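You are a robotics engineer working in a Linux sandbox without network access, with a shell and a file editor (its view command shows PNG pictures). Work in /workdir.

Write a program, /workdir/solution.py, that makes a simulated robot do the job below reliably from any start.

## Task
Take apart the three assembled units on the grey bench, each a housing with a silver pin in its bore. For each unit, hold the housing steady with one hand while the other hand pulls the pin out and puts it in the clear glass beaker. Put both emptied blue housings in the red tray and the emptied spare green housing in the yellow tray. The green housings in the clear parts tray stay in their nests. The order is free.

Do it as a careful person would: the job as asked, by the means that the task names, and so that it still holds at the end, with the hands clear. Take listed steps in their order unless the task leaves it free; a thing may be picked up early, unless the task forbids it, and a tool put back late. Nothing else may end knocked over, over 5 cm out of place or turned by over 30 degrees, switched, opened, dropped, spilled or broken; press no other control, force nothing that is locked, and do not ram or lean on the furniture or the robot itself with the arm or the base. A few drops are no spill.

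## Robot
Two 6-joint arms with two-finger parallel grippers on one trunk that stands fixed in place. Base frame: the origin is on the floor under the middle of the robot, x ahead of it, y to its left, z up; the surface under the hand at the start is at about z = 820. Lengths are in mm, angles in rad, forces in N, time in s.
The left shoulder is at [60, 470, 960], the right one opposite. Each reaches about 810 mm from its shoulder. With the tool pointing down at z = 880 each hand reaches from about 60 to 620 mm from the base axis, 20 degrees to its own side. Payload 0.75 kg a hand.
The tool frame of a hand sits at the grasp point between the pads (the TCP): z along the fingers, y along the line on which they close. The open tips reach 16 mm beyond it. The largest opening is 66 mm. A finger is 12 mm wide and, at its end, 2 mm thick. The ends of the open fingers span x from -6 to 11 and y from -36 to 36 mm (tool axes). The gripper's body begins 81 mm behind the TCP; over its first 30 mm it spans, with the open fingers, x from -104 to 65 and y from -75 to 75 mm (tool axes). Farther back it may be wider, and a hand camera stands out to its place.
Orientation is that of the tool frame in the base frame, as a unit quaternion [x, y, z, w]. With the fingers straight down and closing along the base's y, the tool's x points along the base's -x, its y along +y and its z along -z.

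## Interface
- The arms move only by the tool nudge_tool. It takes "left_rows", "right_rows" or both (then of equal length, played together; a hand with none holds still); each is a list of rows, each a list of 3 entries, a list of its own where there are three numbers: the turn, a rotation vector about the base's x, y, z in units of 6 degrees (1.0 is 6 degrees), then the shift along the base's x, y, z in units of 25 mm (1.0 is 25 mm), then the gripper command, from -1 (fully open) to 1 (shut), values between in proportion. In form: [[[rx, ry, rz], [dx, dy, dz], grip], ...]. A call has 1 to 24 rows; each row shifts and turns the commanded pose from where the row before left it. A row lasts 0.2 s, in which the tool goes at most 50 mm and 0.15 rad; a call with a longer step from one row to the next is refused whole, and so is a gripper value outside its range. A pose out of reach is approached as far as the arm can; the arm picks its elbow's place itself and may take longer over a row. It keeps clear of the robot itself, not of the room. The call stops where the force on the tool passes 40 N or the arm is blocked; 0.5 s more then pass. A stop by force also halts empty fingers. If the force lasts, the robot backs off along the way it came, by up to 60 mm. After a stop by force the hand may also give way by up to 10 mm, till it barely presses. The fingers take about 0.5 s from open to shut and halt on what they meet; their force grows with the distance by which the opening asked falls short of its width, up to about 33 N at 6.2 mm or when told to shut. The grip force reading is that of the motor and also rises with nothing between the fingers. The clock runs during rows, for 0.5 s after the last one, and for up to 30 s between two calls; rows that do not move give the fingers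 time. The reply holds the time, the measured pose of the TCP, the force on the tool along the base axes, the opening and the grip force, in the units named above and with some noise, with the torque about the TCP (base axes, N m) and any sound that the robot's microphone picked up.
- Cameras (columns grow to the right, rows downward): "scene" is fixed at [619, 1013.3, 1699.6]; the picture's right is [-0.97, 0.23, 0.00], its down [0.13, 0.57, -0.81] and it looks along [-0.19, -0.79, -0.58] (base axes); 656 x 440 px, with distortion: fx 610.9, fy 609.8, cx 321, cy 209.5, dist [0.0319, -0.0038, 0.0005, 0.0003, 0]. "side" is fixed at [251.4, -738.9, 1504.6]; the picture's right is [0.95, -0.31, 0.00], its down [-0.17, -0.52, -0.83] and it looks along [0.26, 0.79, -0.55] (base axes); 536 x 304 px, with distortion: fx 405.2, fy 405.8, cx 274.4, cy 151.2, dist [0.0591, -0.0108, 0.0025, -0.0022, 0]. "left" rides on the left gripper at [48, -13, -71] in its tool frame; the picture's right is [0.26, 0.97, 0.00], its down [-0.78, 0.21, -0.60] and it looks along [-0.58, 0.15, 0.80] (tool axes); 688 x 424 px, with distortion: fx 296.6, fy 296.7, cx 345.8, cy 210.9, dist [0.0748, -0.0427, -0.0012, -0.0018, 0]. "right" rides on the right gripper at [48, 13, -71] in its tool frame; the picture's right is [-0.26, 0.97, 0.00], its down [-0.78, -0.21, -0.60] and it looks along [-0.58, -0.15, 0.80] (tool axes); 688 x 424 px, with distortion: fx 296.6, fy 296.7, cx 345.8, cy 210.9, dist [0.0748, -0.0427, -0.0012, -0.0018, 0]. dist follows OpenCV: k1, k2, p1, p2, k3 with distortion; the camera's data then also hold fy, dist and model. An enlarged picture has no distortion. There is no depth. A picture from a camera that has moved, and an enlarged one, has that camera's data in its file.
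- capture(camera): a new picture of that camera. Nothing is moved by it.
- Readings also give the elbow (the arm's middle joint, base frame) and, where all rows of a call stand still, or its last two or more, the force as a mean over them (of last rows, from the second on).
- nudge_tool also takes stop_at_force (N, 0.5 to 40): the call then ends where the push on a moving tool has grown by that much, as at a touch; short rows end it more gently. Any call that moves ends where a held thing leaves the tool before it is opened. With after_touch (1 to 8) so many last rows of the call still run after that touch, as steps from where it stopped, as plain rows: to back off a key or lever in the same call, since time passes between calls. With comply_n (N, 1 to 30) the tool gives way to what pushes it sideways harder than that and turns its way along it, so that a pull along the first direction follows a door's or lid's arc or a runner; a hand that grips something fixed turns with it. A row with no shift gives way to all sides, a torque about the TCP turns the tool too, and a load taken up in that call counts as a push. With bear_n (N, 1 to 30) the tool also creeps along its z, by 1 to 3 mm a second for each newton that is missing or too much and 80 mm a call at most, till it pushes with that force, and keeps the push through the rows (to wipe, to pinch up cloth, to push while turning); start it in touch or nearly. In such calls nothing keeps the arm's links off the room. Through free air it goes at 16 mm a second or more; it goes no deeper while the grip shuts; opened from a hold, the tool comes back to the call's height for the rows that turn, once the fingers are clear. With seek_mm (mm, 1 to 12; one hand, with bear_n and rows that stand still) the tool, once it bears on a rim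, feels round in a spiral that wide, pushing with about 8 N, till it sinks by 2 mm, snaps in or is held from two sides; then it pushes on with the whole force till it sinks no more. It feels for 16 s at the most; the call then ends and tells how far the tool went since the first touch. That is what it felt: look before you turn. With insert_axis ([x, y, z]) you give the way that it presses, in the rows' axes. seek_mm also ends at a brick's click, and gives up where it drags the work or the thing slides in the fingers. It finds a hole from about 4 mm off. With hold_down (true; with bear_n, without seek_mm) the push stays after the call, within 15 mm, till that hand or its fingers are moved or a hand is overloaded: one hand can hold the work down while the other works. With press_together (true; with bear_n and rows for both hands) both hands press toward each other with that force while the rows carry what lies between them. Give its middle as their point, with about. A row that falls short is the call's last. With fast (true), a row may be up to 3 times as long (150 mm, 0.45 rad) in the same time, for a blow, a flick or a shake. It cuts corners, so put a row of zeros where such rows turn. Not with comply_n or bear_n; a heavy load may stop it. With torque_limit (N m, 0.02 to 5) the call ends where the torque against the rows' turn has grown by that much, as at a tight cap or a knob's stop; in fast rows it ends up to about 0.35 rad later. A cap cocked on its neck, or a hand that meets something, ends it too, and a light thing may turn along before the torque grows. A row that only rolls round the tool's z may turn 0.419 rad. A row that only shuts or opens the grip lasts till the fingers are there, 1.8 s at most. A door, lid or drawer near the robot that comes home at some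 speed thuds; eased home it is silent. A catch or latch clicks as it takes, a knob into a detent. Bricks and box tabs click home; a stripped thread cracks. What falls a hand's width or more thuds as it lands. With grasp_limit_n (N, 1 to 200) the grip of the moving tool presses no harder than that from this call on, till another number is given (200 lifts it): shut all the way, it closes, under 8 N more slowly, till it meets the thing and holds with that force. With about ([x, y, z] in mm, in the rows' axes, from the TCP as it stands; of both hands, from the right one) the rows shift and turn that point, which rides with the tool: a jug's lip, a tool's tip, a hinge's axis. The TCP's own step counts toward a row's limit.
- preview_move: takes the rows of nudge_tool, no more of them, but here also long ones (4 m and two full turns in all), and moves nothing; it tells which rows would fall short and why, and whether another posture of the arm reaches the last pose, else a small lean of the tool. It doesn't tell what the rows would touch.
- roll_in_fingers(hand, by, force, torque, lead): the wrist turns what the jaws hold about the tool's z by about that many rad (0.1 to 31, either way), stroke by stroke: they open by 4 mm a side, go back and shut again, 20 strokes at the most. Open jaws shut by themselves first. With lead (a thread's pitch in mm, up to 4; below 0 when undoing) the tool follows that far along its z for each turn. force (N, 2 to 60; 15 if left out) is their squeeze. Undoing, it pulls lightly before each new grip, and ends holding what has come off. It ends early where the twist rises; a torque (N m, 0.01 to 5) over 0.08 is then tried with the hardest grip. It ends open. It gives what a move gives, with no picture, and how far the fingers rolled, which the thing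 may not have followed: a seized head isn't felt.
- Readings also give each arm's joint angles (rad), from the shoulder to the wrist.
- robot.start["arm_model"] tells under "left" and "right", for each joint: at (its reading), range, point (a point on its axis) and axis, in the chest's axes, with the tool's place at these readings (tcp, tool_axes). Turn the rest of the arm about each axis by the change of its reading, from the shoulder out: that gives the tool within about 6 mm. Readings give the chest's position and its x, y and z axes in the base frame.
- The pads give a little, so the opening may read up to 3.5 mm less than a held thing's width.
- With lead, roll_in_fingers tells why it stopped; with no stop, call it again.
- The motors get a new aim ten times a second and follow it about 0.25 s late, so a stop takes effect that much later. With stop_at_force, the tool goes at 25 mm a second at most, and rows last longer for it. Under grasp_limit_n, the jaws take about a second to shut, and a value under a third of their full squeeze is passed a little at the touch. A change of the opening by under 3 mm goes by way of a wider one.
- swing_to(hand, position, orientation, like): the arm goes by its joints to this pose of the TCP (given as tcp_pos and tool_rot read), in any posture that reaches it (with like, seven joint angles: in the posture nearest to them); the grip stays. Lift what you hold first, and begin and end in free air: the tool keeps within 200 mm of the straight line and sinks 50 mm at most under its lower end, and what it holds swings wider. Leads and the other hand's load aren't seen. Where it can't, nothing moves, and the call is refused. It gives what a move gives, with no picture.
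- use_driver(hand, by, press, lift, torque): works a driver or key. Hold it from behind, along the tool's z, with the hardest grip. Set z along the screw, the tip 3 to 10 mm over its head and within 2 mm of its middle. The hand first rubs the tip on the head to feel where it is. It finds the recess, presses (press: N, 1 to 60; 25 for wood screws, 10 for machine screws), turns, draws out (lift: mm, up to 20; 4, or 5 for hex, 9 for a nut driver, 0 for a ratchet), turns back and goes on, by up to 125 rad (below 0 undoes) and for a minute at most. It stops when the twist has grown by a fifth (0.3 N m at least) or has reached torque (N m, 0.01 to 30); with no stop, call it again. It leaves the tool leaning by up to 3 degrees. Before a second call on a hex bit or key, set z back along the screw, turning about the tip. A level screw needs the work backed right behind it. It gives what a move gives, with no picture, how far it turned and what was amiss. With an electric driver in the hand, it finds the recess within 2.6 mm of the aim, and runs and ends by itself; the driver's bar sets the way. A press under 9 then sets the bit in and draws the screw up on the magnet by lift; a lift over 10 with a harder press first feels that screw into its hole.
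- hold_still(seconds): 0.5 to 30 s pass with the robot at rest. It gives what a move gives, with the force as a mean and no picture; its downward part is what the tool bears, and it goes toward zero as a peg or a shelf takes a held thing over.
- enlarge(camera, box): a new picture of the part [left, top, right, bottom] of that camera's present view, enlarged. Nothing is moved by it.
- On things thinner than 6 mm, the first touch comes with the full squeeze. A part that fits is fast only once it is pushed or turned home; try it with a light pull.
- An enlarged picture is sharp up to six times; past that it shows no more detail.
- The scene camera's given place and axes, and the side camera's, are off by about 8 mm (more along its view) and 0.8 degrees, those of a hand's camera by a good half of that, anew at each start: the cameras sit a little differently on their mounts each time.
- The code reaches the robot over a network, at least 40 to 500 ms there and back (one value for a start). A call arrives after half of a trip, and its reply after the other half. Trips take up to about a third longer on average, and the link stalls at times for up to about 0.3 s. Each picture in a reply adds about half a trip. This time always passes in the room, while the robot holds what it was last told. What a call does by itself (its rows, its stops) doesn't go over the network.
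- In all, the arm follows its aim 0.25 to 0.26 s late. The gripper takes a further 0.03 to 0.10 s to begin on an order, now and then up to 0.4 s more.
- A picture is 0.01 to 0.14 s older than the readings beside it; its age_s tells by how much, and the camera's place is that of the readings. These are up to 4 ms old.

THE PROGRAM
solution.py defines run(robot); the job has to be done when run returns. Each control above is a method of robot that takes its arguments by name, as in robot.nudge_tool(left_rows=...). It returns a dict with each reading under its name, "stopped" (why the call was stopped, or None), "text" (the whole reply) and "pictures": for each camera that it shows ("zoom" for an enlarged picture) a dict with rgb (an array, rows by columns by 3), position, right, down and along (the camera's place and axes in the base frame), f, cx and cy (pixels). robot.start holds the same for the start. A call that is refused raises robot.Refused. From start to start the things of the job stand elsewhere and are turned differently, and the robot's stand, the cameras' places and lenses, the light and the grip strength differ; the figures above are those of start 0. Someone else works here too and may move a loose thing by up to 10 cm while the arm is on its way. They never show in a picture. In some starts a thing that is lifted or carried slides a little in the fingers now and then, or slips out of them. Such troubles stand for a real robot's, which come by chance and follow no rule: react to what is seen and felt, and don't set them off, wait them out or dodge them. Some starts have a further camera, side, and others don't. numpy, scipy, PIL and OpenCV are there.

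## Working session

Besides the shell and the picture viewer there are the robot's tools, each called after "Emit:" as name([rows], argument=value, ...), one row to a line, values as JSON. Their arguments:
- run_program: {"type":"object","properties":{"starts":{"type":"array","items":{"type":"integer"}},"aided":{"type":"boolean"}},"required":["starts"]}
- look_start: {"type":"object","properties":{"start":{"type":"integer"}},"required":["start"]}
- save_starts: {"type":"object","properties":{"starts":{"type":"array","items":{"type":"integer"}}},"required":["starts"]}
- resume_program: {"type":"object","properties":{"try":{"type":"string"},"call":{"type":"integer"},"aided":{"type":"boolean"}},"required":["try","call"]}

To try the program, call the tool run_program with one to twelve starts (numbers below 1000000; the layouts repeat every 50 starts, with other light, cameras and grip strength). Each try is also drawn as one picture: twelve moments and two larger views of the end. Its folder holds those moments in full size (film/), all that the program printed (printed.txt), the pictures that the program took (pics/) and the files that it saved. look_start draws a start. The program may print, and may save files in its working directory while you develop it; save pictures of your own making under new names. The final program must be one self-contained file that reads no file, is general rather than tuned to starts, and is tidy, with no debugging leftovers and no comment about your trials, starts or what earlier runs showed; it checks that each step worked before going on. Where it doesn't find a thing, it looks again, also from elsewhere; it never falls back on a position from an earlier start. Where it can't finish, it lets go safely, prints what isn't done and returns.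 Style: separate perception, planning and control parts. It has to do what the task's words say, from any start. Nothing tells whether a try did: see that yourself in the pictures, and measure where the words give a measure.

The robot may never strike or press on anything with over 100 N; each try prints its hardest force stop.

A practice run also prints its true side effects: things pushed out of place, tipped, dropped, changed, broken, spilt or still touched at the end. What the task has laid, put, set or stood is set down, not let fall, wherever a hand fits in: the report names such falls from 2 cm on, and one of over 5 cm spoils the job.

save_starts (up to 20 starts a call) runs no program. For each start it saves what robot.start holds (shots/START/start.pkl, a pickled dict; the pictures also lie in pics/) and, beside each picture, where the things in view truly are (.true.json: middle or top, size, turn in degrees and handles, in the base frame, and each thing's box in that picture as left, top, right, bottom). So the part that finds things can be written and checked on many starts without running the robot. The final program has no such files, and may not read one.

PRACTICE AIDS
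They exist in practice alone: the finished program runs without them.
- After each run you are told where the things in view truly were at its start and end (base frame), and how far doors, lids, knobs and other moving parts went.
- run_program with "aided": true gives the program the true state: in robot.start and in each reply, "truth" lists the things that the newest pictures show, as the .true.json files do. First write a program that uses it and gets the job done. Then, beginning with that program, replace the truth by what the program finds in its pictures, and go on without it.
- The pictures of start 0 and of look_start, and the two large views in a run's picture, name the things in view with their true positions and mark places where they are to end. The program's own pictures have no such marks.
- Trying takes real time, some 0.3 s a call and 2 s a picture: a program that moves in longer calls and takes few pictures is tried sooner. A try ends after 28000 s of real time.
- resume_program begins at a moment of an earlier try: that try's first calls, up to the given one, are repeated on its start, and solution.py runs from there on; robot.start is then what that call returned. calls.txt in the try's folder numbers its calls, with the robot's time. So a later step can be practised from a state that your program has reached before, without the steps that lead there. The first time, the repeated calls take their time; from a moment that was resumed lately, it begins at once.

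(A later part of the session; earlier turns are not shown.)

Emit:
run_program(starts=[600,601,603,605,606,607,608,609,610,611,612,634], aided=true)

```text
start 600: the program ran to its end; ended at 582 s after 318 calls; force stops 0; side effects: none; picture: runs/033_start600/film.png
truly, at the start (base frame, mm): bearing housing middle [360.0, -150.0, 831.0], turned -90.0 degrees; aluminium pin middle [360.0, -150.0, 848.0], turned -90.0 degrees; lab beaker middle [569.0, 2.0, 867.0], turned 123.0 degrees; bearing housing middle [360.0, -20.0, 831.0], turned -90.0 degrees; aluminium pin middle [360.0, -20.0, 848.0], turned -90.0 degrees; spare bearing housing middle [360.0, 110.0, 830.0], turned -90.0 degrees; short aluminium pin middle [360.0, 110.0, 844.0], turned -90.0 degrees; reject tray middle [622.0, -177.0, 837.0], turned -10.0 degrees; hold tray middle [478.0, 173.0, 837.0], turned -177.0 degrees; laptop power plug middle [540.0, -347.0, 865.0], turned 90.0 degrees; camera data plug middle [540.0, -433.0, 877.0], turned 90.0 degrees; inspect button middle [555.0, 312.0, 880.0], slid to -0.0 (shut 0.0, open 4.0); recipe dial middle [555.0, 367.0, 880.0], turned to -45.0 degrees (shut -45.0, open 45.0)
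truly, at the end (base frame, mm): bearing housing middle [605.0, -221.0, 835.0], turned -178.0 degrees; aluminium pin middle [579.0, -15.0, 852.0], turned -64.0 degrees; lab beaker middle [573.0, 0.0, 867.0], turned 123.0 degrees; bearing housing middle [640.0, -153.0, 835.0], turned -99.0 degrees; aluminium pin middle [555.0, -2.0, 852.0], turned -41.0 degrees; spare bearing housing middle [483.0, 136.0, 834.0], turned -72.0 degrees; short aluminium pin middle [576.0, 18.0, 848.0], turned -82.0 degrees; reject tray middle [622.0, -177.0, 837.0], turned -10.0 degrees; hold tray middle [478.0, 173.0, 837.0], turned -177.0 degrees; laptop power plug middle [540.0, -347.0, 865.0], turned 90.0 degrees; inspect button middle [555.0, 312.0, 880.0], slid to -0.0 (shut 0.0, open 4.0); camera data plug middle [540.0, -433.0, 877.0], turned 90.0 degrees; recipe dial middle [555.0, 367.0, 880.0], turned to -45.0 degrees (shut -45.0, open 45.0); beacon switch middle [555.0, 422.0, 880.0], turned to 90.0 degrees (shut 0.0, open 90.0)
truly, parts that move: inspect button slides from 0 (shut) to 4 (open) mm: -0 at the start, -0 to -0 on the way, -0 at the end; recipe dial turns from -45 (shut) to 45 (open) degrees: -45 at the start, -45 to -45 on the way, -45 at the end; beacon switch turns from 0 (shut) to 90 (open) degrees: 90 at the start, 90 to 90 on the way, 90 at the end; camera switch turns from 0 (shut) to 90 (open) degrees: 90 at the start, 90 to 90 on the way, 90 at the end
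Setback: the left hand's camera does not show the beaker
Setback: the left hand's camera does not show the beaker
Setback: the left hand's camera does not show the beaker
Setback: the left hand's camera does not show the beaker
Setback: the left hand's camera does not show the beaker
PINS ['r16 z32 t0', 'r18 z32 t0', 'r18 z28 t0'] False
[]

start 601: the program ran to its end; ended at 481 s after 301 calls; force stops 0; side effects: none; picture: runs/033_start601/film.png
truly, at the start (base frame, mm): bearing housing middle [360.0, -100.0, 831.0], turned -90.0 degrees; aluminium pin middle [360.0, -100.0, 848.0], turned -90.0 degrees; lab beaker middle [587.0, 35.0, 867.0], turned 171.0 degrees; bearing housing middle [360.0, 30.0, 831.0], turned -90.0 degrees; aluminium pin middle [360.0, 30.0, 848.0], turned -90.0 degrees; spare bearing housing middle [360.0, 160.0, 830.0], turned -90.0 degrees; short aluminium pin middle [360.0, 160.0, 844.0], turned -90.0 degrees; reject tray middle [601.0, -146.0, 837.0], turned -7.0 degrees; hold tray middle [611.0, 200.0, 837.0], turned -169.0 degrees; laptop power plug middle [540.0, -297.0, 865.0], turned 90.0 degrees; inspect button middle [555.0, 362.0, 880.0], slid to -0.0 (shut 0.0, open 4.0); camera data plug middle [540.0, -383.0, 877.0], turned 90.0 degrees
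truly, at the end (base frame, mm): bearing housing middle [581.0, -193.0, 835.0], turned -157.0 degrees; aluminium pin middle [599.0, 28.0, 849.0], turned -25.0 degrees; lab beaker middle [601.0, 27.0, 867.0], turned 172.0 degrees; bearing housing middle [604.0, -133.0, 838.0], turned -152.0 degrees; aluminium pin middle [618.0, 30.0, 888.0], turned -43.0 degrees; spare bearing housing middle [603.0, 233.0, 834.0], turned -67.0 degrees; short aluminium pin middle [600.0, 9.0, 884.0], turned 18.0 degrees; reject tray middle [601.0, -146.0, 837.0], turned -7.0 degrees; hold tray middle [611.0, 200.0, 837.0], turned -169.0 degrees; laptop power plug middle [540.0, -297.0, 865.0], turned 90.0 degrees; camera data plug middle [540.0, -383.0, 877.0], turned 90.0 degrees; inspect button middle [555.0, 362.0, 880.0], slid to -0.0 (shut 0.0, open 4.0); recipe dial middle [555.0, 417.0, 880.0], turned to -45.0 degrees (shut -45.0, open 45.0); beacon switch middle [555.0, 472.0, 880.0], turned to 90.0 degrees (shut 0.0, open 90.0)
truly, parts that move: inspect button slides from 0 (shut) to 4 (open) mm: -0 at the start, -0 to -0 on the way, -0 at the end; recipe dial turns from -45 (shut) to 45 (open) degrees: -45 at the start, -45 to -45 on the way, -45 at the end; beacon switch turns from 0 (shut) to 90 (open) degrees: 90 at the start, 90 to 90 on the way, 90 at the end; camera switch turns from 0 (shut) to 90 (open) degrees: 90 at the start, 90 to 90 on the way, 90 at the end
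Setback: the right hand's camera does not show the red tray
Setback: the pin is held up on its way into the beaker
PINS ['r2 z29 t60', 'r17 z68 t10', 'r18 z64 t3'] False
[]

start 603: the program ran to its end; ended at 454 s after 276 calls; force stops 0; side effects: none; picture: runs/033_start603/film.png
truly, at the start (base frame, mm): bearing housing middle [360.0, -150.0, 831.0], turned -90.0 degrees; aluminium pin middle [360.0, -150.0, 848.0], turned -90.0 degrees; lab beaker middle [485.0, 1.0, 867.0], turned -91.0 degrees; bearing housing middle [360.0, -20.0, 831.0], turned -90.0 degrees; aluminium pin middle [360.0, -20.0, 848.0], turned -90.0 degrees; spare bearing housing middle [360.0, 110.0, 830.0], turned -90.0 degrees; short aluminium pin middle [360.0, 110.0, 844.0], turned -90.0 degrees; reject tray middle [514.0, -178.0, 837.0], turned -8.0 degrees; hold tray middle [594.0, 172.0, 837.0], turned -121.0 degrees; inspect button middle [555.0, 312.0, 880.0], slid to -0.0 (shut 0.0, open 4.0); laptop power plug middle [540.0, -347.0, 865.0], turned 90.0 degrees; recipe dial middle [555.0, 367.0, 880.0], turned to -45.0 degrees (shut -45.0, open 45.0)
truly, at the end (base frame, mm): bearing housing middle [521.0, -133.0, 835.0], turned -22.0 degrees; aluminium pin middle [484.0, -3.0, 849.0], turned -29.0 degrees; lab beaker middle [485.0, -2.0, 867.0], turned -100.0 degrees; bearing housing middle [509.0, -215.0, 835.0], turned -132.0 degrees; aluminium pin middle [491.0, -21.0, 888.0], turned -85.0 degrees; spare bearing housing middle [565.0, 190.0, 834.0], turned -68.0 degrees; short aluminium pin middle [490.0, 15.0, 886.0], turned -116.0 degrees; reject tray middle [514.0, -178.0, 837.0], turned -8.0 degrees; hold tray middle [594.0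, 172.0, 837.0], turned -121.0 degrees; laptop power plug middle [540.0, -347.0, 865.0], turned 90.0 degrees; inspect button middle [555.0, 312.0, 880.0], slid to -0.0 (shut 0.0, open 4.0); camera data plug middle [540.0, -433.0, 877.0], turned 90.0 degrees; recipe dial middle [555.0, 367.0, 880.0], turned to -45.0 degrees (shut -45.0, open 45.0); beacon switch middle [555.0, 422.0, 880.0], turned to 90.0 degrees (shut 0.0, open 90.0)
truly, parts that move: inspect button slides from 0 (shut) to 4 (open) mm: -0 at the start, -0 to -0 on the way, -0 at the end; recipe dial turns from -45 (shut) to 45 (open) degrees: -45 at the start, -45 to -45 on the way, -45 at the end; beacon switch turns from 0 (shut) to 90 (open) degrees: 90 at the start, 90 to 90 on the way, 90 at the end; camera switch turns from 0 (shut) to 90 (open) degrees: 90 at the start, 90 to 90 on the way, 90 at the end
Setback: the pin is held up on its way into the beaker
PINS ['r1 z29 t60', 'r20 z68 t3', 'r18 z66 t6'] False
[]

start 605: the program ran to its end; ended at 569 s after 301 calls; force stops 0; side effects: none; picture: runs/033_start605/film.png
truly, at the start (base frame, mm): bearing housing middle [410.0, -200.0, 831.0], turned -90.0 degrees; aluminium pin middle [410.0, -200.0, 848.0], turned -90.0 degrees; lab beaker middle [555.0, -60.0, 867.0], turned -72.0 degrees; bearing housing middle [410.0, -70.0, 831.0], turned -90.0 degrees; aluminium pin middle [410.0, -70.0, 848.0], turned -90.0 degrees; spare bearing housing middle [410.0, 60.0, 830.0], turned -90.0 degrees; short aluminium pin middle [410.0, 60.0, 844.0], turned -90.0 degrees; reject tray middle [622.0, -239.0, 837.0], turned -156.0 degrees; hold tray middle [633.0, 156.0, 837.0], turned 95.0 degrees; inspect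 button middle [605.0, 262.0, 880.0], slid to -0.0 (shut 0.0, open 4.0)
truly, at the end (base frame, mm): bearing housing middle [637.0, -271.0, 835.0], turned -129.0 degrees; aluminium pin middle [528.0, -48.0, 900.0], turned -35.0 degrees; lab beaker middle [546.0, -51.0, 867.0], turned -76.0 degrees; bearing housing middle [614.0, -195.0, 835.0], turned -66.0 degrees; aluminium pin middle [558.0, -40.0, 852.0], turned -125.0 degrees; spare bearing housing middle [598.0, 152.0, 834.0], turned -47.0 degrees; reject tray middle [622.0, -239.0, 837.0], turned -156.0 degrees; hold tray middle [633.0, 156.0, 837.0], turned 95.0 degrees
truly, parts that move: inspect button slides from 0 (shut) to 4 (open) mm: -0 at the start, -0 to -0 on the way, -0 at the end; recipe dial turns from -45 (shut) to 45 (open) degrees: -45 at the start, -45 to -45 on the way, -45 at the end; beacon switch turns from 0 (shut) to 90 (open) degrees: 90 at the start, 90 to 90 on the way, 90 at the end; camera switch turns from 0 (shut) to 90 (open) degrees: 90 at the start, 90 to 90 on the way, 90 at the end
Setback: the right hand's camera does not show the beaker
Setback: the green housing is no longer before the left hand
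Setback: the pin is held up on its way into the beaker
Setback: the left hand's camera does not show the beaker
PINS ['r18 z80 t5', 'r16 z32 t0', 'r11 z28 t0'] True
[]

start 606: the program ran to its end; ended at 428 s after 244 calls; force stops 0; side effects: none; picture: runs/033_start606/film.png
truly, at the start (base frame, mm): bearing housing middle [410.0, -150.0, 831.0], turned -90.0 degrees; aluminium pin middle [410.0, -150.0, 848.0], turned -90.0 degrees; lab beaker middle [553.0, -8.0, 867.0], turned -92.0 degrees; bearing housing middle [410.0, -20.0, 831.0], turned -90.0 degrees; aluminium pin middle [410.0, -20.0, 848.0], turned -90.0 degrees; spare bearing housing middle [410.0, 110.0, 830.0], turned -90.0 degrees; short aluminium pin middle [410.0, 110.0, 844.0], turned -90.0 degrees; reject tray middle [563.0, -198.0, 837.0], turned -118.0 degrees; hold tray middle [559.0, 158.0, 837.0], turned -96.0 degrees; laptop power plug middle [590.0, -347.0, 865.0], turned 90.0 degrees; camera data plug middle [590.0, -433.0, 877.0], turned 90.0 degrees; inspect button middle [605.0, 312.0, 880.0], slid to -0.0 (shut 0.0, open 4.0)
truly, at the end (base frame, mm): bearing housing middle [543.0, -188.0, 835.0], turned -101.0 degrees; aluminium pin middle [565.0, -28.0, 852.0], turned -111.0 degrees; lab beaker middle [557.0, -10.0, 867.0], turned -93.0 degrees; bearing housing middle [607.0, -223.0, 835.0], turned -103.0 degrees; aluminium pin middle [568.0, 3.0, 852.0], turned -138.0 degrees; spare bearing housing middle [526.0, 160.0, 834.0], turned -78.0 degrees; short aluminium pin middle [539.0, -9.0, 848.0], turned -51.0 degrees; reject tray middle [563.0, -198.0, 837.0], turned -118.0 degrees; hold tray middle [559.0, 158.0, 837.0], turned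 -96.0 degrees
truly, parts that move: inspect button slides from 0 (shut) to 4 (open) mm: -0 at the start, -0 to -0 on the way, -0 at the end; recipe dial turns from -45 (shut) to 45 (open) degrees: -45 at the start, -45 to -45 on the way, -45 at the end; beacon switch turns from 0 (shut) to 90 (open) degrees: 90 at the start, 90 to 90 on the way, 90 at the end; camera switch turns from 0 (shut) to 90 (open) degrees: 90 at the start, 90 to 90 on the way, 90 at the end
PINS ['r20 z32 t0', 'r17 z32 t0', 'r18 z28 t0'] True
[]

start 607: the program ran to its end; ended at 400 s after 235 calls; force stops 0; side effects: none; picture: runs/033_start607/film.png
truly, at the start (base frame, mm): bearing housing middle [410.0, -100.0, 831.0], turned -90.0 degrees; aluminium pin middle [410.0, -100.0, 848.0], turned -90.0 degrees; lab beaker middle [644.0, 37.0, 867.0], turned 110.0 degrees; bearing housing middle [410.0, 30.0, 831.0], turned -90.0 degrees; aluminium pin middle [410.0, 30.0, 848.0], turned -90.0 degrees; spare bearing housing middle [410.0, 160.0, 830.0], turned -90.0 degrees; short aluminium pin middle [410.0, 160.0, 844.0], turned -90.0 degrees; reject tray middle [611.0, -134.0, 837.0], turned 160.0 degrees; hold tray middle [552.0, 216.0, 837.0], turned 163.0 degrees; laptop power plug middle [590.0, -297.0, 865.0], turned 90.0 degrees
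truly, at the end (base frame, mm): bearing housing middle [584.0, -173.0, 835.0], turned 135.0 degrees; aluminium pin middle [663.0, 41.0, 852.0], turned -62.0 degrees; lab beaker middle [648.0, 33.0, 867.0], turned 112.0 degrees; bearing housing middle [634.0, -106.0, 835.0], turned -138.0 degrees; aluminium pin middle [646.0, 17.0, 852.0], turned -47.0 degrees; spare bearing housing middle [555.0, 179.0, 834.0], turned -101.0 degrees; short aluminium pin middle [631.0, 43.0, 848.0], turned -30.0 degrees; reject tray middle [611.0, -134.0, 837.0], turned 160.0 degrees; hold tray middle [552.0, 216.0, 837.0], turned 163.0 degrees; laptop power plug middle [590.0, -297.0, 865.0], turned 90.0 degrees
truly, parts that move: inspect button slides from 0 (shut) to 4 (open) mm: -0 at the start, -0 to -0 on the way, -0 at the end; recipe dial turns from -45 (shut) to 45 (open) degrees: -45 at the start, -45 to -45 on the way, -45 at the end; beacon switch turns from 0 (shut) to 90 (open) degrees: 90 at the start, 90 to 90 on the way, 90 at the end; camera switch turns from 0 (shut) to 90 (open) degrees: 90 at the start, 90 to 90 on the way, 90 at the end
PINS ['r17 z32 t0', 'r16 z32 t0', 'r20 z28 t0'] False
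[]

start 608: the program ran to its end; ended at 420 s after 230 calls; force stops 0; side effects: none; picture: runs/033_start608/film.png
truly, at the start (base frame, mm): bearing housing middle [360.0, -100.0, 831.0], turned -90.0 degrees; aluminium pin middle [360.0, -100.0, 848.0], turned -90.0 degrees; lab beaker middle [507.0, 22.0, 867.0], turned 85.0 degrees; bearing housing middle [360.0, 30.0, 831.0], turned -90.0 degrees; aluminium pin middle [360.0, 30.0, 848.0], turned -90.0 degrees; spare bearing housing middle [360.0, 160.0, 830.0], turned -90.0 degrees; short aluminium pin middle [360.0, 160.0, 844.0], turned -90.0 degrees; reject tray middle [641.0, -106.0, 837.0], turned 9.0 degrees; hold tray middle [592.0, 189.0, 837.0], turned 110.0 degrees; laptop power plug middle [540.0, -297.0, 865.0], turned 90.0 degrees; camera data plug middle [540.0, -383.0, 877.0], turned 90.0 degrees; inspect button middle [555.0, 362.0, 880.0], slid to -0.0 (shut 0.0, open 4.0)
truly, at the end (base frame, mm): bearing housing middle [666.0, -150.0, 835.0], turned -80.0 degrees; aluminium pin middle [513.0, 10.0, 852.0], turned -64.0 degrees; lab beaker middle [506.0, 25.0, 867.0], turned 83.0 degrees; bearing housing middle [637.0, -83.0, 835.0], turned -71.0 degrees; aluminium pin middle [519.0, 37.0, 852.0], turned -7.0 degrees; spare bearing housing middle [562.0, 177.0, 834.0], turned -78.0 degrees; short aluminium pin middle [489.0, 33.0, 848.0], turned -49.0 degrees; reject tray middle [641.0, -106.0, 837.0], turned 9.0 degrees; hold tray middle [592.0, 189.0, 837.0], turned 110.0 degrees; laptop power plug middle [540.0, -297.0, 865.0], turned 90.0 degrees; camera data plug middle [540.0, -383.0, 877.0], turned 90.0 degrees; inspect button middle [555.0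, 362.0, 880.0], slid to -0.0 (shut 0.0, open 4.0); recipe dial middle [555.0, 417.0, 880.0], turned to -45.0 degrees (shut -45.0, open 45.0)
truly, parts that move: inspect button slides from 0 (shut) to 4 (open) mm: -0 at the start, -0 to -0 on the way, -0 at the end; recipe dial turns from -45 (shut) to 45 (open) degrees: -45 at the start, -45 to -45 on the way, -45 at the end; beacon switch turns from 0 (shut) to 90 (open) degrees: 90 at the start, 90 to 90 on the way, 90 at the end; camera switch turns from 0 (shut) to 90 (open) degrees: 90 at the start, 90 to 90 on the way, 90 at the end
PINS ['r17 z32 t0', 'r18 z32 t0', 'r19 z28 t0'] False
[]

start 609: the program ran to its end; ended at 432 s after 236 calls; force stops 0; side effects: none; picture: runs/033_start609/film.png
truly, at the start (base frame, mm): bearing housing middle [360.0, -100.0, 831.0], turned -90.0 degrees; aluminium pin middle [360.0, -100.0, 848.0], turned -90.0 degrees; lab beaker middle [639.0, 15.0, 867.0], turned 18.0 degrees; bearing housing middle [360.0, 30.0, 831.0], turned -90.0 degrees; aluminium pin middle [360.0, 30.0, 848.0], turned -90.0 degrees; spare bearing housing middle [360.0, 160.0, 830.0], turned -90.0 degrees; short aluminium pin middle [360.0, 160.0, 844.0], turned -90.0 degrees; reject tray middle [551.0, -148.0, 837.0], turned 103.0 degrees; hold tray middle [545.0, 216.0, 837.0], turned 82.0 degrees; laptop power plug middle [540.0, -297.0, 865.0], turned 90.0 degrees; inspect button middle [555.0, 362.0, 880.0], slid to -0.0 (shut 0.0, open 4.0)
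truly, at the end (base frame, mm): bearing housing middle [507.0, -157.0, 835.0], turned -92.0 degrees; aluminium pin middle [657.0, 26.0, 849.0], turned -75.0 degrees; lab beaker middle [655.0, 25.0, 867.0], turned 12.0 degrees; bearing housing middle [588.0, -151.0, 835.0], turned -164.0 degrees; aluminium pin middle [672.0, 35.0, 888.0], turned -54.0 degrees; spare bearing housing middle [510.0, 220.0, 834.0], turned -73.0 degrees; short aluminium pin middle [657.0, 15.0, 887.0], turned -12.0 degrees; reject tray middle [551.0, -148.0, 837.0], turned 103.0 degrees; hold tray middle [545.0, 216.0, 837.0], turned 82.0 degrees; laptop power plug middle [540.0, -297.0, 865.0], turned 90.0 degrees; camera data plug middle [540.0, -383.0, 877.0], turned 90.0 degrees; inspect button middle [555.0, 362.0, 880.0], slid to -0.0 (shut 0.0, open 4.0); recipe dial middle [555.0, 417.0, 880.0], turned to -45.0 degrees (shut -45.0, open 45.0); beacon switch middle [555.0, 472.0, 880.0], turned to 90.0 degrees (shut 0.0, open 90.0)
truly, parts that move: inspect button slides from 0 (shut) to 4 (open) mm: -0 at the start, -0 to -0 on the way, -0 at the end; recipe dial turns from -45 (shut) to 45 (open) degrees: -45 at the start, -45 to -45 on the way, -45 at the end; beacon switch turns from 0 (shut) to 90 (open) degrees: 90 at the start, 90 to 90 on the way, 90 at the end; camera switch turns from 0 (shut) to 90 (open) degrees: 90 at the start, 90 to 90 on the way, 90 at the end
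Setback: the blue housing is no longer before the right hand
PINS ['r2 z29 t61', 'r20 z68 t12', 'r10 z67 t31'] False
[]

start 610: the program ran to its end; ended at 467 s after 250 calls; force stops 0; side effects: none; picture: runs/033_start610/film.png
truly, at the start (base frame, mm): bearing housing middle [410.0, -150.0, 831.0], turned -90.0 degrees; aluminium pin middle [410.0, -150.0, 848.0], turned -90.0 degrees; lab beaker middle [513.0, 1.0, 867.0], turned -87.0 degrees; bearing housing middle [410.0, -20.0, 831.0], turned -90.0 degrees; aluminium pin middle [410.0, -20.0, 848.0], turned -90.0 degrees; spare bearing housing middle [410.0, 110.0, 830.0], turned -90.0 degrees; short aluminium pin middle [410.0, 110.0, 844.0], turned -90.0 degrees; reject tray middle [564.0, -193.0, 839.0], turned -134.0 degrees; hold tray middle [654.0, 150.0, 837.0], turned -172.0 degrees
truly, at the end (base frame, mm): bearing housing middle [591.0, -218.0, 837.0], turned -97.0 degrees; aluminium pin middle [541.0, 18.0, 888.0], turned -86.0 degrees; lab beaker middle [524.0, 12.0, 867.0], turned -87.0 degrees; bearing housing middle [532.0, -161.0, 836.0], turned -136.0 degrees; aluminium pin middle [523.0, 10.0, 849.0], turned -121.0 degrees; spare bearing housing middle [653.0, 173.0, 834.0], turned 12.0 degrees; short aluminium pin middle [516.0, 17.0, 888.0], turned -90.0 degrees; reject tray middle [564.0, -193.0, 839.0], turned -134.0 degrees; hold tray middle [654.0, 150.0, 837.0], turned -172.0 degrees; laptop power plug middle [590.0, -347.0, 865.0], turned 90.0 degrees
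truly, parts that move: inspect button slides from 0 (shut) to 4 (open) mm: -0 at the start, -0 to -0 on the way, -0 at the end; recipe dial turns from -45 (shut) to 45 (open) degrees: -45 at the start, -45 to -45 on the way, -45 at the end; beacon switch turns from 0 (shut) to 90 (open) degrees: 90 at the start, 90 to 90 on the way, 90 at the end; camera switch turns from 0 (shut) to 90 (open) degrees: 90 at the start, 90 to 90 on the way, 90 at the end
Setback: the green housing is no longer before the left hand
PINS ['r18 z68 t7', 'r2 z29 t59', 'r9 z68 t31'] True
[]

start 611: the program ran to its end; ended at 411 s after 238 calls; force stops 0; side effects: none; picture: runs/033_start611/film.png
truly, at the start (base frame, mm): bearing housing middle [360.0, -150.0, 831.0], turned -90.0 degrees; aluminium pin middle [360.0, -150.0, 848.0], turned -90.0 degrees; lab beaker middle [574.0, -46.0, 867.0], turned 83.0 degrees; bearing housing middle [360.0, -20.0, 831.0], turned -90.0 degrees; aluminium pin middle [360.0, -20.0, 848.0], turned -90.0 degrees; spare bearing housing middle [360.0, 110.0, 830.0], turned -90.0 degrees; short aluminium pin middle [360.0, 110.0, 844.0], turned -90.0 degrees; reject tray middle [550.0, -170.0, 837.0], turned -90.0 degrees; hold tray middle [557.0, 148.0, 837.0], turned -39.0 degrees; laptop power plug middle [540.0, -347.0, 865.0], turned 90.0 degrees; camera data plug middle [540.0, -433.0, 877.0], turned 90.0 degrees; inspect button middle [555.0, 312.0, 880.0], slid to -0.0 (shut 0.0, open 4.0)
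truly, at the end (base frame, mm): bearing housing middle [527.0, -169.0, 835.0], turned -132.0 degrees; aluminium pin middle [555.0, -37.0, 852.0], turned -137.0 degrees; lab beaker middle [567.0, -43.0, 867.0], turned 78.0 degrees; bearing housing middle [600.0, -159.0, 835.0], turned -87.0 degrees; aluminium pin middle [582.0, -30.0, 852.0], turned -141.0 degrees; spare bearing housing middle [534.0, 121.0, 834.0], turned -77.0 degrees; short aluminium pin middle [573.0, -58.0, 848.0], turned -71.0 degrees; reject tray middle [550.0, -170.0, 837.0], turned -90.0 degrees; hold tray middle [557.0, 148.0, 837.0], turned -39.0 degrees; laptop power plug middle [540.0, -347.0, 865.0], turned 90.0 degrees; inspect button middle [555.0, 312.0, 880.0], slid to -0.0 (shut 0.0, open 4.0); recipe dial middle [555.0, 367.0, 880.0], turned to -45.0 degrees (shut -45.0, open 45.0); camera data plug middle [540.0, -433.0, 877.0], turned 90.0 degrees; beacon switch middle [555.0, 422.0, 880.0], turned to 90.0 degrees (shut 0.0, open 90.0); camera switch middle [555.0, 475.0, 880.0], turned to 90.0 degrees (shut 0.0, open 90.0)
truly, parts that move: inspect button slides from 0 (shut) to 4 (open) mm: -0 at the start, -0 to -0 on the way, -0 at the end; recipe dial turns from -45 (shut) to 45 (open) degrees: -45 at the start, -45 to -45 on the way, -45 at the end; beacon switch turns from 0 (shut) to 90 (open) degrees: 90 at the start, 90 to 90 on the way, 90 at the end; camera switch turns from 0 (shut) to 90 (open) degrees: 90 at the start, 90 to 90 on the way, 90 at the end
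Setback: the blue housing is no longer before the right hand
PINS ['r13 z32 t0', 'r20 z32 t0', 'r16 z28 t0'] False
[]

start 612: the program ran to its end; ended at 433 s after 251 calls; force stops 0; side effects: none; picture: runs/033_start612/film.png
truly, at the start (base frame, mm): bearing housing middle [360.0, -150.0, 831.0], turned -90.0 degrees; aluminium pin middle [360.0, -150.0, 848.0], turned -90.0 degrees; lab beaker middle [491.0, -45.0, 867.0], turned -174.0 degrees; bearing housing middle [360.0, -20.0, 831.0], turned -90.0 degrees; aluminium pin middle [360.0, -20.0, 848.0], turned -90.0 degrees; spare bearing housing middle [360.0, 110.0, 830.0], turned -90.0 degrees; short aluminium pin middle [360.0, 110.0, 844.0], turned -90.0 degrees; reject tray middle [583.0, -185.0, 837.0], turned 75.0 degrees; hold tray middle [515.0, 175.0, 837.0], turned 6.0 degrees; laptop power plug middle [540.0, -347.0, 865.0], turned 90.0 degrees; inspect button middle [555.0, 312.0, 880.0], slid to -0.0 (shut 0.0, open 4.0)
truly, at the end (base frame, mm): bearing housing middle [540.0, -173.0, 835.0], turned -102.0 degrees; aluminium pin middle [502.0, -60.0, 852.0], turned -85.0 degrees; lab beaker middle [496.0, -47.0, 867.0], turned -174.0 degrees; bearing housing middle [620.0, -196.0, 835.0], turned -134.0 degrees; aluminium pin middle [502.0, -30.0, 852.0], turned -57.0 degrees; spare bearing housing middle [534.0, 141.0, 834.0], turned -61.0 degrees; short aluminium pin middle [476.0, -50.0, 848.0], turned -144.0 degrees; reject tray middle [583.0, -185.0, 837.0], turned 75.0 degrees; hold tray middle [515.0, 175.0, 837.0], turned 6.0 degrees; laptop power plug middle [540.0, -347.0, 865.0], turned 90.0 degrees; inspect button middle [555.0, 312.0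, 880.0], slid to -0.0 (shut 0.0, open 4.0); recipe dial middle [555.0, 367.0, 880.0], turned to -45.0 degrees (shut -45.0, open 45.0); camera data plug middle [540.0, -433.0, 877.0], turned 90.0 degrees; beacon switch middle [555.0, 422.0, 880.0], turned to 90.0 degrees (shut 0.0, open 90.0); camera switch middle [555.0, 475.0, 880.0], turned to 90.0 degrees (shut 0.0, open 90.0)
truly, parts that move: inspect button slides from 0 (shut) to 4 (open) mm: -0 at the start, -0 to -0 on the way, -0 at the end; recipe dial turns from -45 (shut) to 45 (open) degrees: -45 at the start, -45 to -45 on the way, -45 at the end; beacon switch turns from 0 (shut) to 90 (open) degrees: 90 at the start, 90 to 90 on the way, 90 at the end; camera switch turns from 0 (shut) to 90 (open) degrees: 90 at the start, 90 to 90 on the way, 90 at the end
Setback: the left hand's camera does not show the beaker
PINS ['r14 z32 t0', 'r18 z32 t0', 'r20 z28 t0'] True
[]

start 634: the program ran to its end; ended at 410 s after 254 calls; force stops 1, the hardest at 40 N; side effects: none; picture: runs/033_start634/film.png
truly, at the start (base frame, mm): bearing housing middle [360.0, -200.0, 831.0], turned -90.0 degrees; aluminium pin middle [360.0, -200.0, 848.0], turned -90.0 degrees; lab beaker middle [631.0, -23.0, 867.0], turned 21.0 degrees; bearing housing middle [360.0, -70.0, 831.0], turned -90.0 degrees; aluminium pin middle [360.0, -70.0, 848.0], turned -90.0 degrees; spare bearing housing middle [360.0, 60.0, 830.0], turned -90.0 degrees; short aluminium pin middle [360.0, 60.0, 844.0], turned -90.0 degrees; reject tray middle [494.0, -281.0, 839.0], turned -93.0 degrees; hold tray middle [508.0, 159.0, 837.0], turned 85.0 degrees; inspect button middle [555.0, 262.0, 880.0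], slid to -0.0 (shut 0.0, open 4.0); laptop power plug middle [540.0, -397.0, 865.0], turned 90.0 degrees; recipe dial middle [555.0, 317.0, 880.0], turned to -45.0 degrees (shut -45.0, open 45.0)
truly, at the end (base frame, mm): bearing housing middle [460.0, -281.0, 837.0], turned -76.0 degrees; aluminium pin middle [639.0, -59.0, 889.0], turned -82.0 degrees; lab beaker middle [631.0, -42.0, 867.0], turned 19.0 degrees; bearing housing middle [542.0, -276.0, 836.0], turned -93.0 degrees; aluminium pin middle [632.0, -41.0, 849.0], turned -151.0 degrees; spare bearing housing middle [475.0, 161.0, 834.0], turned -62.0 degrees; short aluminium pin middle [615.0, -35.0, 885.0], turned -162.0 degrees; reject tray middle [494.0, -281.0, 839.0], turned -93.0 degrees; hold tray middle [508.0, 159.0, 837.0], turned 85.0 degrees; recipe dial middle [555.0, 317.0, 880.0], turned to -45.0 degrees (shut -45.0, open 45.0); inspect button middle [555.0, 262.0, 880.0], slid to -0.0 (shut 0.0, open 4.0); laptop power plug middle [540.0, -397.0, 865.0], turned 90.0 degrees; beacon switch middle [555.0, 372.0, 880.0], turned to 90.0 degrees (shut 0.0, open 90.0); camera switch middle [555.0, 425.0, 880.0], turned to 90.0 degrees (shut 0.0, open 90.0); camera data plug middle [540.0, -483.0, 877.0], turned 90.0 degrees
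truly, parts that move: inspect button slides from 0 (shut) to 4 (open) mm: -0 at the start, -0 to -0 on the way, -0 at the end; recipe dial turns from -45 (shut) to 45 (open) degrees: -45 at the start, -45 to -45 on the way, -45 at the end; beacon switch turns from 0 (shut) to 90 (open) degrees: 90 at the start, 90 to 90 on the way, 90 at the end; camera switch turns from 0 (shut) to 90 (open) degrees: 90 at the start, 90 to 90 on the way, 90 at the end
PINS ['r19 z69 t3', 'r1 z29 t59', 'r17 z65 t9'] True
['[121] STOP stopped in row 3 (right hand): the force on the tool passed its limit']
```

```bash
cd /workdir; grep -n "DROP\|SETBACK\|PUT_ASIDE\|SURVEY\|beaker" runs/033_start600/trace.txt | cut -c1-200 | sed -n 1,80p
```

```text
2:[0] SURVEY cpu 1
12:[16]   put beaker [574.  -2. 820.] -> [574.  -2. 820.] 0
13:[16]   beaker [(array([572.9,  -2.1, 820.3]), 'd[ 5.  -5.8]')]
29:[34] DROP left  left cpu 15
32:[38] SETBACK the left hand's camera does not show the beaker
35:[44]   see fixed #44 red [ 627.4 -182.5  820.9] d[ 5.4 -5.5] y0 | yellow [484.2 171.  820.5] d[ 6.2 -2. ] y0 | blue [364.  -23.2 819.2] d[ 4.  -3.2] y-1 | blue [ 363.6 -154.2  818.9] d[ 3.6 -4.2] y
36:[45] DROP left  cpu 18
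39:[49] SETBACK the left hand's camera does not show the beaker
41:[51]   see fixed #51 red [ 626.2 -181.8  821.2] d[ 4.2 -4.8] y0 | yellow [483.8 171.1 820.5] d[ 5.8 -1.9] y0 | blue [363.7 -22.8 819.2] d[ 3.7 -2.8] y-1 | blue [ 363.2 -154.   818.5] d[ 3.2 -4. ] y
42:[52] DROP left  cpu 20
45:[56] SETBACK the left hand's camera does not show the beaker
47:[58]   see fixed #58 red [ 625.6 -181.4  821.3] d[ 3.6 -4.4] y-0 | yellow [483.4 171.3 820.5] d[ 5.4 -1.7] y0 | blue [363.5 -22.5 819.2] d[ 3.5 -2.5] y-1 | blue [ 362.9 -153.9  818.4] d[ 2.9 -3.9] 
48:[59] DROP left  cpu 22
51:[63] SETBACK the left hand's camera does not show the beaker
53:[65]   see fixed #65 red [ 625.2 -181.1  821.3] d[ 3.2 -4.1] y-0 | yellow [483.1 171.6 820.6] d[ 5.1 -1.4] y0 | blue [363.2 -22.2 819.2] d[ 3.2 -2.2] y-1 | blue [ 362.6 -153.7  818.4] d[ 2.6 -3.7] 
54:[66] DROP left  cpu 24
57:[70] SETBACK the left hand's camera does not show the beaker
59:[72]   see fixed #72 red [ 624.9 -180.9  821.3] d[ 2.9 -3.9] y-0 | yellow [482.8 171.9 820.6] d[ 4.8 -1.1] y0 | blue [363.  -22.  819.2] d[ 3. -2.] y-1 | blue [ 362.3 -153.5  818.4] d[ 2.3 -3.5] y-
60:[73] PUT_ASIDE left  cpu 26
69:[86]   see fixed #86 red [ 624.9 -181.   821.3] d[ 2.9 -4. ] y-0 | yellow [482.7 171.9 820.6] d[ 4.7 -1.1] y0 | blue [363.  -22.  819.2] d[ 3. -2.] y-1 | blue [ 362.3 -153.5  818.4] d[ 2.3 -3.5] y-
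89:[107]   see fixed #107 red [ 625.  -181.2  821.3] d[ 3.  -4.2] y0 | yellow [482.6 171.6 820.6] d[ 4.6 -1.4] y0 | blue [362.9 -22.4 819.2] d[ 2.9 -2.4] y-1 | blue [ 362.4 -153.9  818.6] d[ 2.4 -3.9]
96:[115] DROP left  cpu 82
98:[120]   see left #120 red [ 624.6 -180.2  821.3] d[ 2.6 -3.2] y0 | beaker [571.3  -0.1 820. ] d[ 3.4 -3.8]
113:[141]   see left #141 red [ 625.  -180.6  821.3] d[ 3.  -3.6] y0 | beaker [572.7  -6.5 819.8] d[ 3.8 -6.2]
115:[143]   see fixed #143 red [ 625.  -180.7  821.3] d[ 3.  -3.7] y0 | yellow [481.7 172.1 820.6] d[ 3.7 -0.9] y0 | blue [362.4 -22.2 819.2] d[ 2.4 -2.2] y-0 | blue [ 362.3 -153.4  819.3] d[ 2.3 -3.4
134:[171]   see fixed #171 red [ 623.7 -180.5  821.2] d[ 1.7 -3.5] y0 | yellow [480.7 172.7 820.8] d[ 2.7 -0.3] y0 | blue [361.  -21.8 819.3] d[ 1.  -1.8] y-0 | blue [ 606.8 -225.7  821.9] d[ 1.8 -4.7
151:[188] DROP left  left cpu 104
153:[192]   see left #192 red [ 624.3 -180.5  821.3] d[ 2.3 -3.5] y0 | blue [ 606.9 -226.4  821.1] d[ 1.9 -5.4] y-0 | beaker [572.6  -3.5 820. ] d[ 3.7 -3.1]
172:[219]   see fixed #219 red [ 624.2 -180.8  821.2] d[ 2.2 -3.8] y0 | yellow [481.1 173.2 820.9] d[3.1 0.2] y0 | blue [360.1 -22.  819.2] d[ 1.1 -2. ] y0 | blue [ 607.  -226.6  821.1] d[ 2.  -5.6] y
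191:[247]   see fixed #247 red [ 623.3 -181.4  821. ] d[ 1.3 -4.4] y0 | yellow [480.5 172.8 821. ] d[ 2.5 -0.2] y0 | blue [ 641.6 -158.4  822. ] d[ 1.6 -5.4] y0 | blue [ 606.2 -226.6  821.7] d[ 1.2 -5
208:[267] DROP left  left cpu 129
210:[272]   see left #272 red? [ 623.5 -181.2  821.1] d[ 1.5 -4.2] y0 | blue [ 641.7 -158.4  821.6] d[ 1.7 -5.4] y0 | beaker [568.5  -5.3 820. ] d[ 2.7 -3.9]
226:[295]   see fixed #295 red [ 623.6 -181.4  821. ] d[ 1.6 -4.4] y0 | yellow [480.6 173.1 821.1] d[2.6 0.1] y0 | blue [ 641.6 -158.5  821.8] d[ 1.6 -5.5] y0 | blue [ 606.5 -226.7  821.7] d[ 1.5 -5.7
245:[317]   see fixed #317 red [ 623.5 -181.2  821. ] d[ 1.5 -4.2] y0 | yellow [480.1 173.2 820.9] d[2.1 0.2] y0 | blue [ 641.5 -158.3  821.7] d[ 1.5 -5.3] y0 | blue [ 606.5 -226.6  821.6] d[ 1.5 -5.6
```

```bash
cd /workdir; sed -n 1,135p src/c_glass.py; cat dev/show2.py
```

```text
# ---- The beaker: its rim shows as a thin dark ring ----

RIM = circle(BEAKER_RIM, BEAKER_HEIGHT, 72)


def ridge(inner, middle, outer):
    """How much darker a spot is than both of its neighbours, as a share of their brightness."""
    ground = np.minimum(inner, outer)
    return np.where(np.minimum(ground, middle) > 0, np.clip((ground - middle) / (ground + 15), -0.1, None), 0)


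def ring_scores(view, xs, ys, z, radii, contrast):
    """A contrast between rings of these radii, averaged round each place of a level 1 mm grid."""
    border = int(max(radii)) + 2
    wide = [np.arange(axis[0] - border, axis[-1] + border + 0.5) for axis in (xs, ys)]
    plane = np.stack(np.meshgrid(*wide, [z], indexing="ij"), -1)[:, :, 0]
    level = sample(view.brightness * ~view.hidden, view.pixels(plane))

    def ring_point(radius, heading):
        x, y = np.round(border + radius * along(heading)[:2]).astype(int)
        return level[x:x + len(xs), y:y + len(ys)]

    return np.mean([np.minimum(contrast(*(ring_point(radius, heading) for radius in radii)), 0.3)
                    for heading in range(0, 360, 9)], 0)


def best_rim_place(views, x_range, y_range):
    """The place that the views together take for the beaker's, and the strength of their vote."""
    xs, ys = np.arange(*x_range), np.arange(*y_range)
    slack = 1 if len(views) == 1 else 7
    scores = [ring_scores(view, xs, ys, BENCH + BEAKER_HEIGHT, BEAKER_RIM + np.array([-4, 0, 4]), ridge)
              for view in views]
    votes = sum(ndimage.maximum_filter(score, slack) for score in scores)
    row, column = np.unravel_index(np.argmax(ndimage.uniform_filter(votes, slack)), votes.shape)
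    return standing(xs[row], ys[column]), float(votes[row, column])


def sight_rim(view, pose, reach, spread):
    """Fit the rim to a dark ring within reach of where this pose puts it; None if there is too little."""
    camera, middle = view.pose, pose.place(BEAKER_HEIGHT * UP)
    scale, (ray, distance) = view.scale_at(middle), (middle - camera.p, length(middle - camera.p))
    on_rim = view.pixels(pose.place(RIM))
    if np.mean(view.shows(on_rim)) < 0.75 or -ray[2] < 0.3 * distance:
        return None
    grey = ndimage.gaussian_filter(view.brightness, max(0.3, 0.6 * scale)) * ~view.hidden
    tangent = np.roll(on_rim, -1, 0) - np.roll(on_rim, 1, 0)
    across = tangent[:, ::-1] * [1, -1] / np.maximum(np.linalg.norm(tangent, axis=1), 1e-6)[:, None]

    def darkness(pixels, normals):
        return ridge(*(sample(grey, pixels + side * (2.6 * scale + 1) * normals) for side in (-1, 0, 1)))

    steps = np.arange(-reach, reach + 0.1, 1.0)
    sideways = np.stack(np.meshgrid(steps, steps), -1).reshape(-1, 2) @ camera.R[:, :2].T
    depths = np.arange(-3, 4) * 0.025
    shifts = np.vstack([sideways + depth * ray for depth in depths if abs(depth) * distance <= reach])
    rings = view.pixels(pose.place(RIM[::2]) + shifts[:, None])
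    votes = np.minimum(darkness(rings, across[::2]), 0.3).mean(1)
    pose = pose.shifted(shifts[np.argmax(votes)])

    offsets = np.linspace(-1, 1, 31)[:, None] * (2 * scale + 1)
    lines = view.pixels(pose.place(RIM))[:, None] + offsets * across[:, None]
    dark = darkness(lines, across[:, None])
    rows, darkest = np.arange(len(RIM)), np.argmax(dark, 1)
    points = lines[rows, darkest]
    found = (dark[rows, darkest] > 0.14) & (darkest % 30 != 0) & view.shows(points)
    enough = 0.45 * view.shows(on_rim).sum()
    if found.sum() < enough:
        return None
    sighting = Sighting(view, [RIM], view.flatten(points[found]), pose, grain=GRAIN["beaker"])
    sighting.refine(spread, (1.5, 0))
    return sighting if sighting.agreement * found.sum() >= 0.9 * enough else None


# ---- Pins: they mirror what is round them, so only their edges tell where they are ----
# A pin's lie is a row of six numbers: its middle, and the direction of its axis.

FAINT_PIN = 0.15  # the score that confirms a pin where one is expected
CLEAR_PIN = 0.42  # the score that shows a pin elsewhere
SURE_PIN = 0.6  # the score that ends a search


def pin_outlines(lies, size, eye):
    """Polylines for each lie, seen from a point: the near end, the flanks with the far end, and gleams."""
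    middles, axes = lies[:, None, :3], lies[:, None, 3:]
    rays = middles - eye
    axes = axes * np.where((axes * rays).sum(2, keepdims=True) > 0, -1, 1)
    sideways = unit_vectors(np.cross(axes, rays))
    frames = np.concatenate([sideways, np.cross(sideways, axes), axes], 1)
    near = circle(PIN_RADIUS - 0.6, size / 2 - 0.8, 20)
    flank = box([PIN_RADIUS], [0], np.linspace(size / 2 - 2, 2 - size / 2, 8))
    far = circle(PIN_RADIUS - 0.3, 0.5 - size / 2, 16)[15:8:-1]
    gleams = [flank[1:-1] @ turn([0, 0, angle]) for angle in (55, 90, 125)]
    lines = [np.vstack([near, near[:1]]), np.vstack([flank, far, flank[::-1] * [-1, 1, 1]])] + gleams
    return [middles + line @ frames for line in lines]


class EdgeMap:
    """The direction and clarity of a view's edges, for scoring lies that are given from an origin."""

    def __init__(self, view, origin):
        self.view, self.camera, self.scale = view, view.pose.shifted(-origin), view.scale_at(origin)
        sigma = max(0.7, 0.35 * self.scale)
        down, right = (sigma * ndimage.gaussian_filter(np.log(view.image + 25), (sigma, sigma, 0), order)
                       for order in ((1, 0, 0), (0, 1, 0)))
        square = np.mean((right + 1j * down) ** 2, 2)  # squared, opposite slopes count alike
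        coloured = np.any([colour_score(view.image, colour) > 0 for colour in HOW_MANY], 0)
        grey = ~ndimage.binary_erosion(coloured, iterations=2)
        self.field = np.pad(square / (np.abs(square) + 0.012 ** 2) * grey, 1)
        self.open = np.pad(~ndimage.binary_dilation(view.hidden & ~view.shadows, iterations=4), 1)
        self.blurred = {}

    def explain(self, points, border=2.5, filled=True):
        """Pass over the edges on the outline of something known and, if filled, within it."""
        mask = np.zeros(self.open.shape, np.uint8)
        outline = cv2.convexHull(np.round(self.view.pixels(points, self.camera) + 1).astype(np.int32))
        cv2.polylines(mask, [outline], True, 1, int(border * self.scale) + 1)
        if filled:
            cv2.fillConvexPoly(mask, outline, 1)
        self.open, self.blurred = self.open & (mask == 0), {}

    def scores(self, lies, size, tolerance=0.0):
        """The evidence within a tolerance of each outline; stretches that fall together count once."""
        if tolerance not in self.blurred:
            self.blurred[tolerance] = (1 + tolerance / 2) * ndimage.gaussian_filter(
                self.field * self.open, tolerance * self.scale)
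        facing = np.abs((unit_vectors(lies[:, :3] - self.camera.p) * lies[:, 3:]).sum(1))
        sidelong = np.minimum(1, 4 * (1 - facing))
        shares = [1.6 * np.minimum(1, 0.3 + 1.5 * facing), sidelong] + [0.7 * sidelong] * 3
        total = 0
        for line, share in zip(pin_outlines(lies, size, self.camera.p), shares):
            pixels = self.view.pixels(line, self.camera)
            steps = np.diff(pixels[..., 0] + 1j * pixels[..., 1])
            middles = np.clip((pixels[:, 1:] + pixels[:, :-1]) / 2 + 1.5, 0, self.view.size + 1).astype(int)
            at, spans = (middles[..., 1], middles[..., 0]), np.abs(steps) + 1e-9
            lengthwise = -(self.blurred[tolerance][at] * steps.conj() ** 2).real / spans
exec(open('/workdir/dev/rep.py').read())
# show2.py cols scale run:idx ...
ims=[]; cache={}
for a in sys.argv[3:]:
    r,idx=a.split(':')
    start,log,snap=load(r); START[0]=start
    for i in map(int,idx.split(',')):
        if i in snap:
            w,v=restore(start,log,snap,i); w.observe(v); ims.append(overlay(w,v))
        elif log[i-1][0] in('capture','enlarge'):
            im=pic(log[i-1][2])['rgb'][...,::-1].copy(); cv2.putText(im,str(i),(3,14),0,0.5,(0,255,255),1); ims.append(im)
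mosaic(ims,int(sys.argv[1]),sc=float(sys.argv[2]))
```

```bash
cd /workdir; sed -n 26,34p runs/033_start600/trace.txt | cut -c1-250; python dev/show2.py 2 1 033_start600:36,38,120,192; cat dev/rep.py
```

```text
[30]   see left #30 red [ 628.4 -182.5  820.7] d[ 6.4 -5.5] y0 | blue [ 364.3 -152.1  818.5] d[ 3.3 -2.1] y0
[31]   go left x1 1.5 [ 0.3 -1.3 -0.7]
[32]   opening left 16.5 -> 23.5
[34] DROP left  left cpu 15
[36]   see left #36 red [ 628.2 -182.2  820.7] d[ 6.2 -5.2] y0
[38]   see left #38 red? [ 628.2 -182.2  820.7] d[ 6.2 -5.2] y0
[38] SETBACK the left hand's camera does not show the beaker
[38] TAKE_STOCK cpu 17
[40]   opening right 66.0 -> 65.9
[36]   see left #36 red [ 628.2 -182.2  820.7] d[ 6.2 -5.2] y0
[38]   see left #38 red? [ 628.2 -182.2  820.7] d[ 6.2 -5.2] y0
[120]   see left #120 red [ 624.6 -180.2  821.3] d[ 2.6 -3.2] y0 | beaker [571.3  -0.1 820. ] d[ 3.4 -3.8]
[192]   see left #192 red [ 624.3 -180.5  821.3] d[ 2.3 -3.5] y0 | blue [ 606.9 -226.4  821.1] d[ 1.9 -5.4] y-0 | beaker [572.6  -3.5 820. ] d[ 3.7 -3.1]
"""replay helpers: exec this after load"""
import glob,pickle,json,sys,time,os
exec(''.join(open(f).read() for f in sorted(glob.glob('/workdir/src/[a-z]_*.py'))))
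VERBOSE=True
def load(run):
    d=glob.glob(f'/workdir/runs/{run}*')[0] if not os.path.isdir(run) else run
    r=pickle.load(open(d+'/log.pkl','rb'))
    return (list(r)+[{}])[:3]
def pic(e):
    (k,p),=e['pictures'].items()
    return dict(p,rgb=cv2.imdecode(p['rgb'],1))
class Replay:
    """returns the logged replies in order; extra or missing moves are skipped over"""
    class Refused(Exception): pass
    def __init__(s,start,log): s.start=start; s.log=log; s.i=0
    def __getattr__(s,name):
        def call(**kw):
            if name in('capture','enlarge'):
                while s.log[s.i][0] not in('capture','enlarge'): s.i+=1
            elif s.i>=len(s.log) or s.log[s.i][0]!=name: return dict(s.log[s.i-1][2],stopped=None,pictures={})
            n,k,e=s.log[s.i]; s.i+=1
            return dict(e,pictures={k:dict(p,rgb=cv2.imdecode(p['rgb'],1)) for k,p in e['pictures'].items()})
        return call
def nominal(c):
    S=START[0]; return Pose(np.array(S[c+'_tcp_pos']),Rotation.from_quat(S[c+'_tool_rot']).as_matrix()).inverse()@View(S['pictures'][c],None).stated
START=[None]
def restore(start,log,snap,index):
    START[0]=start
    S=snap[index]; w=World(start)
    for kind,p,R,err,wp,car,slot in S['things']:
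        t=w.add(kind,Pose(p,R)); t.errors=err.copy(); t.with_pin=wp; t.carried=car; w.estimator.slots[t]=slot
    for n,(err,mp,mR,post,op) in S['arms'].items():
        a=w.arms[n]; a.errors=err.copy(); a.mount=Pose(mp,mR); a.posture=post; a.opening=op
    for n,e in S['cams'].items(): w.cameras[n].errors=e.copy()
    w.estimator.covariance=S['cov'].copy(); w.row=S['row']
    LOG[:]=log[:index]
    w.dropped,w.strays=[[Pin(*p) for p in L] for L in S.get('pins',[[],[]])]
    for n,(col,p,R,k) in S.get('loads',{}).items(): w.arms[n].load=Load(col,Pose(p,R),None if k is None else w.things[k])
    if 'loads' not in S:
        for a in w.arms.values():
            if 22<a.opening<25: a.load=Load('blue',hand_pose(48*UP,0,44).inverse())
    return w,view_at(w,log,index)
def view_at(w,log,index):
    name,kw,e=log[index-1]; c=kw['camera']
    if c in SIDES:
        a=w.arms[c]; v=View(pic(e),a); v.posture=a.linkage.posture(v.stated@nominal(c).inverse()); a.hide_fingers(v)
    else: v=View(pic(e),w.cameras[c])
    v.index=index; return v
def canvas(v,k=1): return cv2.resize(np.clip(v.image,0,255).astype(np.uint8)[...,::-1],None,fx=k,fy=k,interpolation=cv2.INTER_CUBIC).copy()
def poly(im,px,col,k=1,hull=True):
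    px=px[(px>-3000).all(1)]
    if len(px)<3: return
    q=(((px+.5)*k-.5)*16).astype(np.int32)
    cv2.polylines(im,[cv2.convexHull(q) if hull else q],True,col,1,cv2.LINE_AA,4)
def overlay(w,v,k=1,im=None):
    im=canvas(v,k) if im is None else im
    cs,_=cv2.findContours(v.hidden.astype(np.uint8),cv2.RETR_LIST,cv2.CHAIN_APPROX_SIMPLE); cv2.drawContours(im,[(c*k).astype(np.int32) for c in cs],-1,(255,200,0),1)
    for t in w.things:
        col=(255,0,255) if t.seen_in is v else (255,255,255)
        parts=[RIM,circle(24,BEAKER_FLOOR)] if t.kind=='beaker' else SOLIDS[t.kind]+([PIN_SOLID[t.kind]] if t.with_pin else [])
        for part in parts: poly(im,v.pixels(t.pose.place(part)),col,k)
    cv2.putText(im,str(v.index),(3,14),0,0.5,(0,255,255),1)
    return im
def mosaic(ims,n,out='/workdir/dev/m.png',sc=1):
    ims=[cv2.resize(i,None,fx=sc,fy=sc,interpolation=cv2.INTER_AREA) for i in ims]
    h=max(i.shape[0] for i in ims); w=max(i.shape[1] for i in ims)
    M=np.zeros((h*((len(ims)+n-1)//n),w*n,3),np.uint8)
    for k,i in enumerate(ims): M[k//n*h:k//n*h+i.shape[0],k%n*w:k%n*w+i.shape[1]]=i
    cv2.imwrite(out,M)
```

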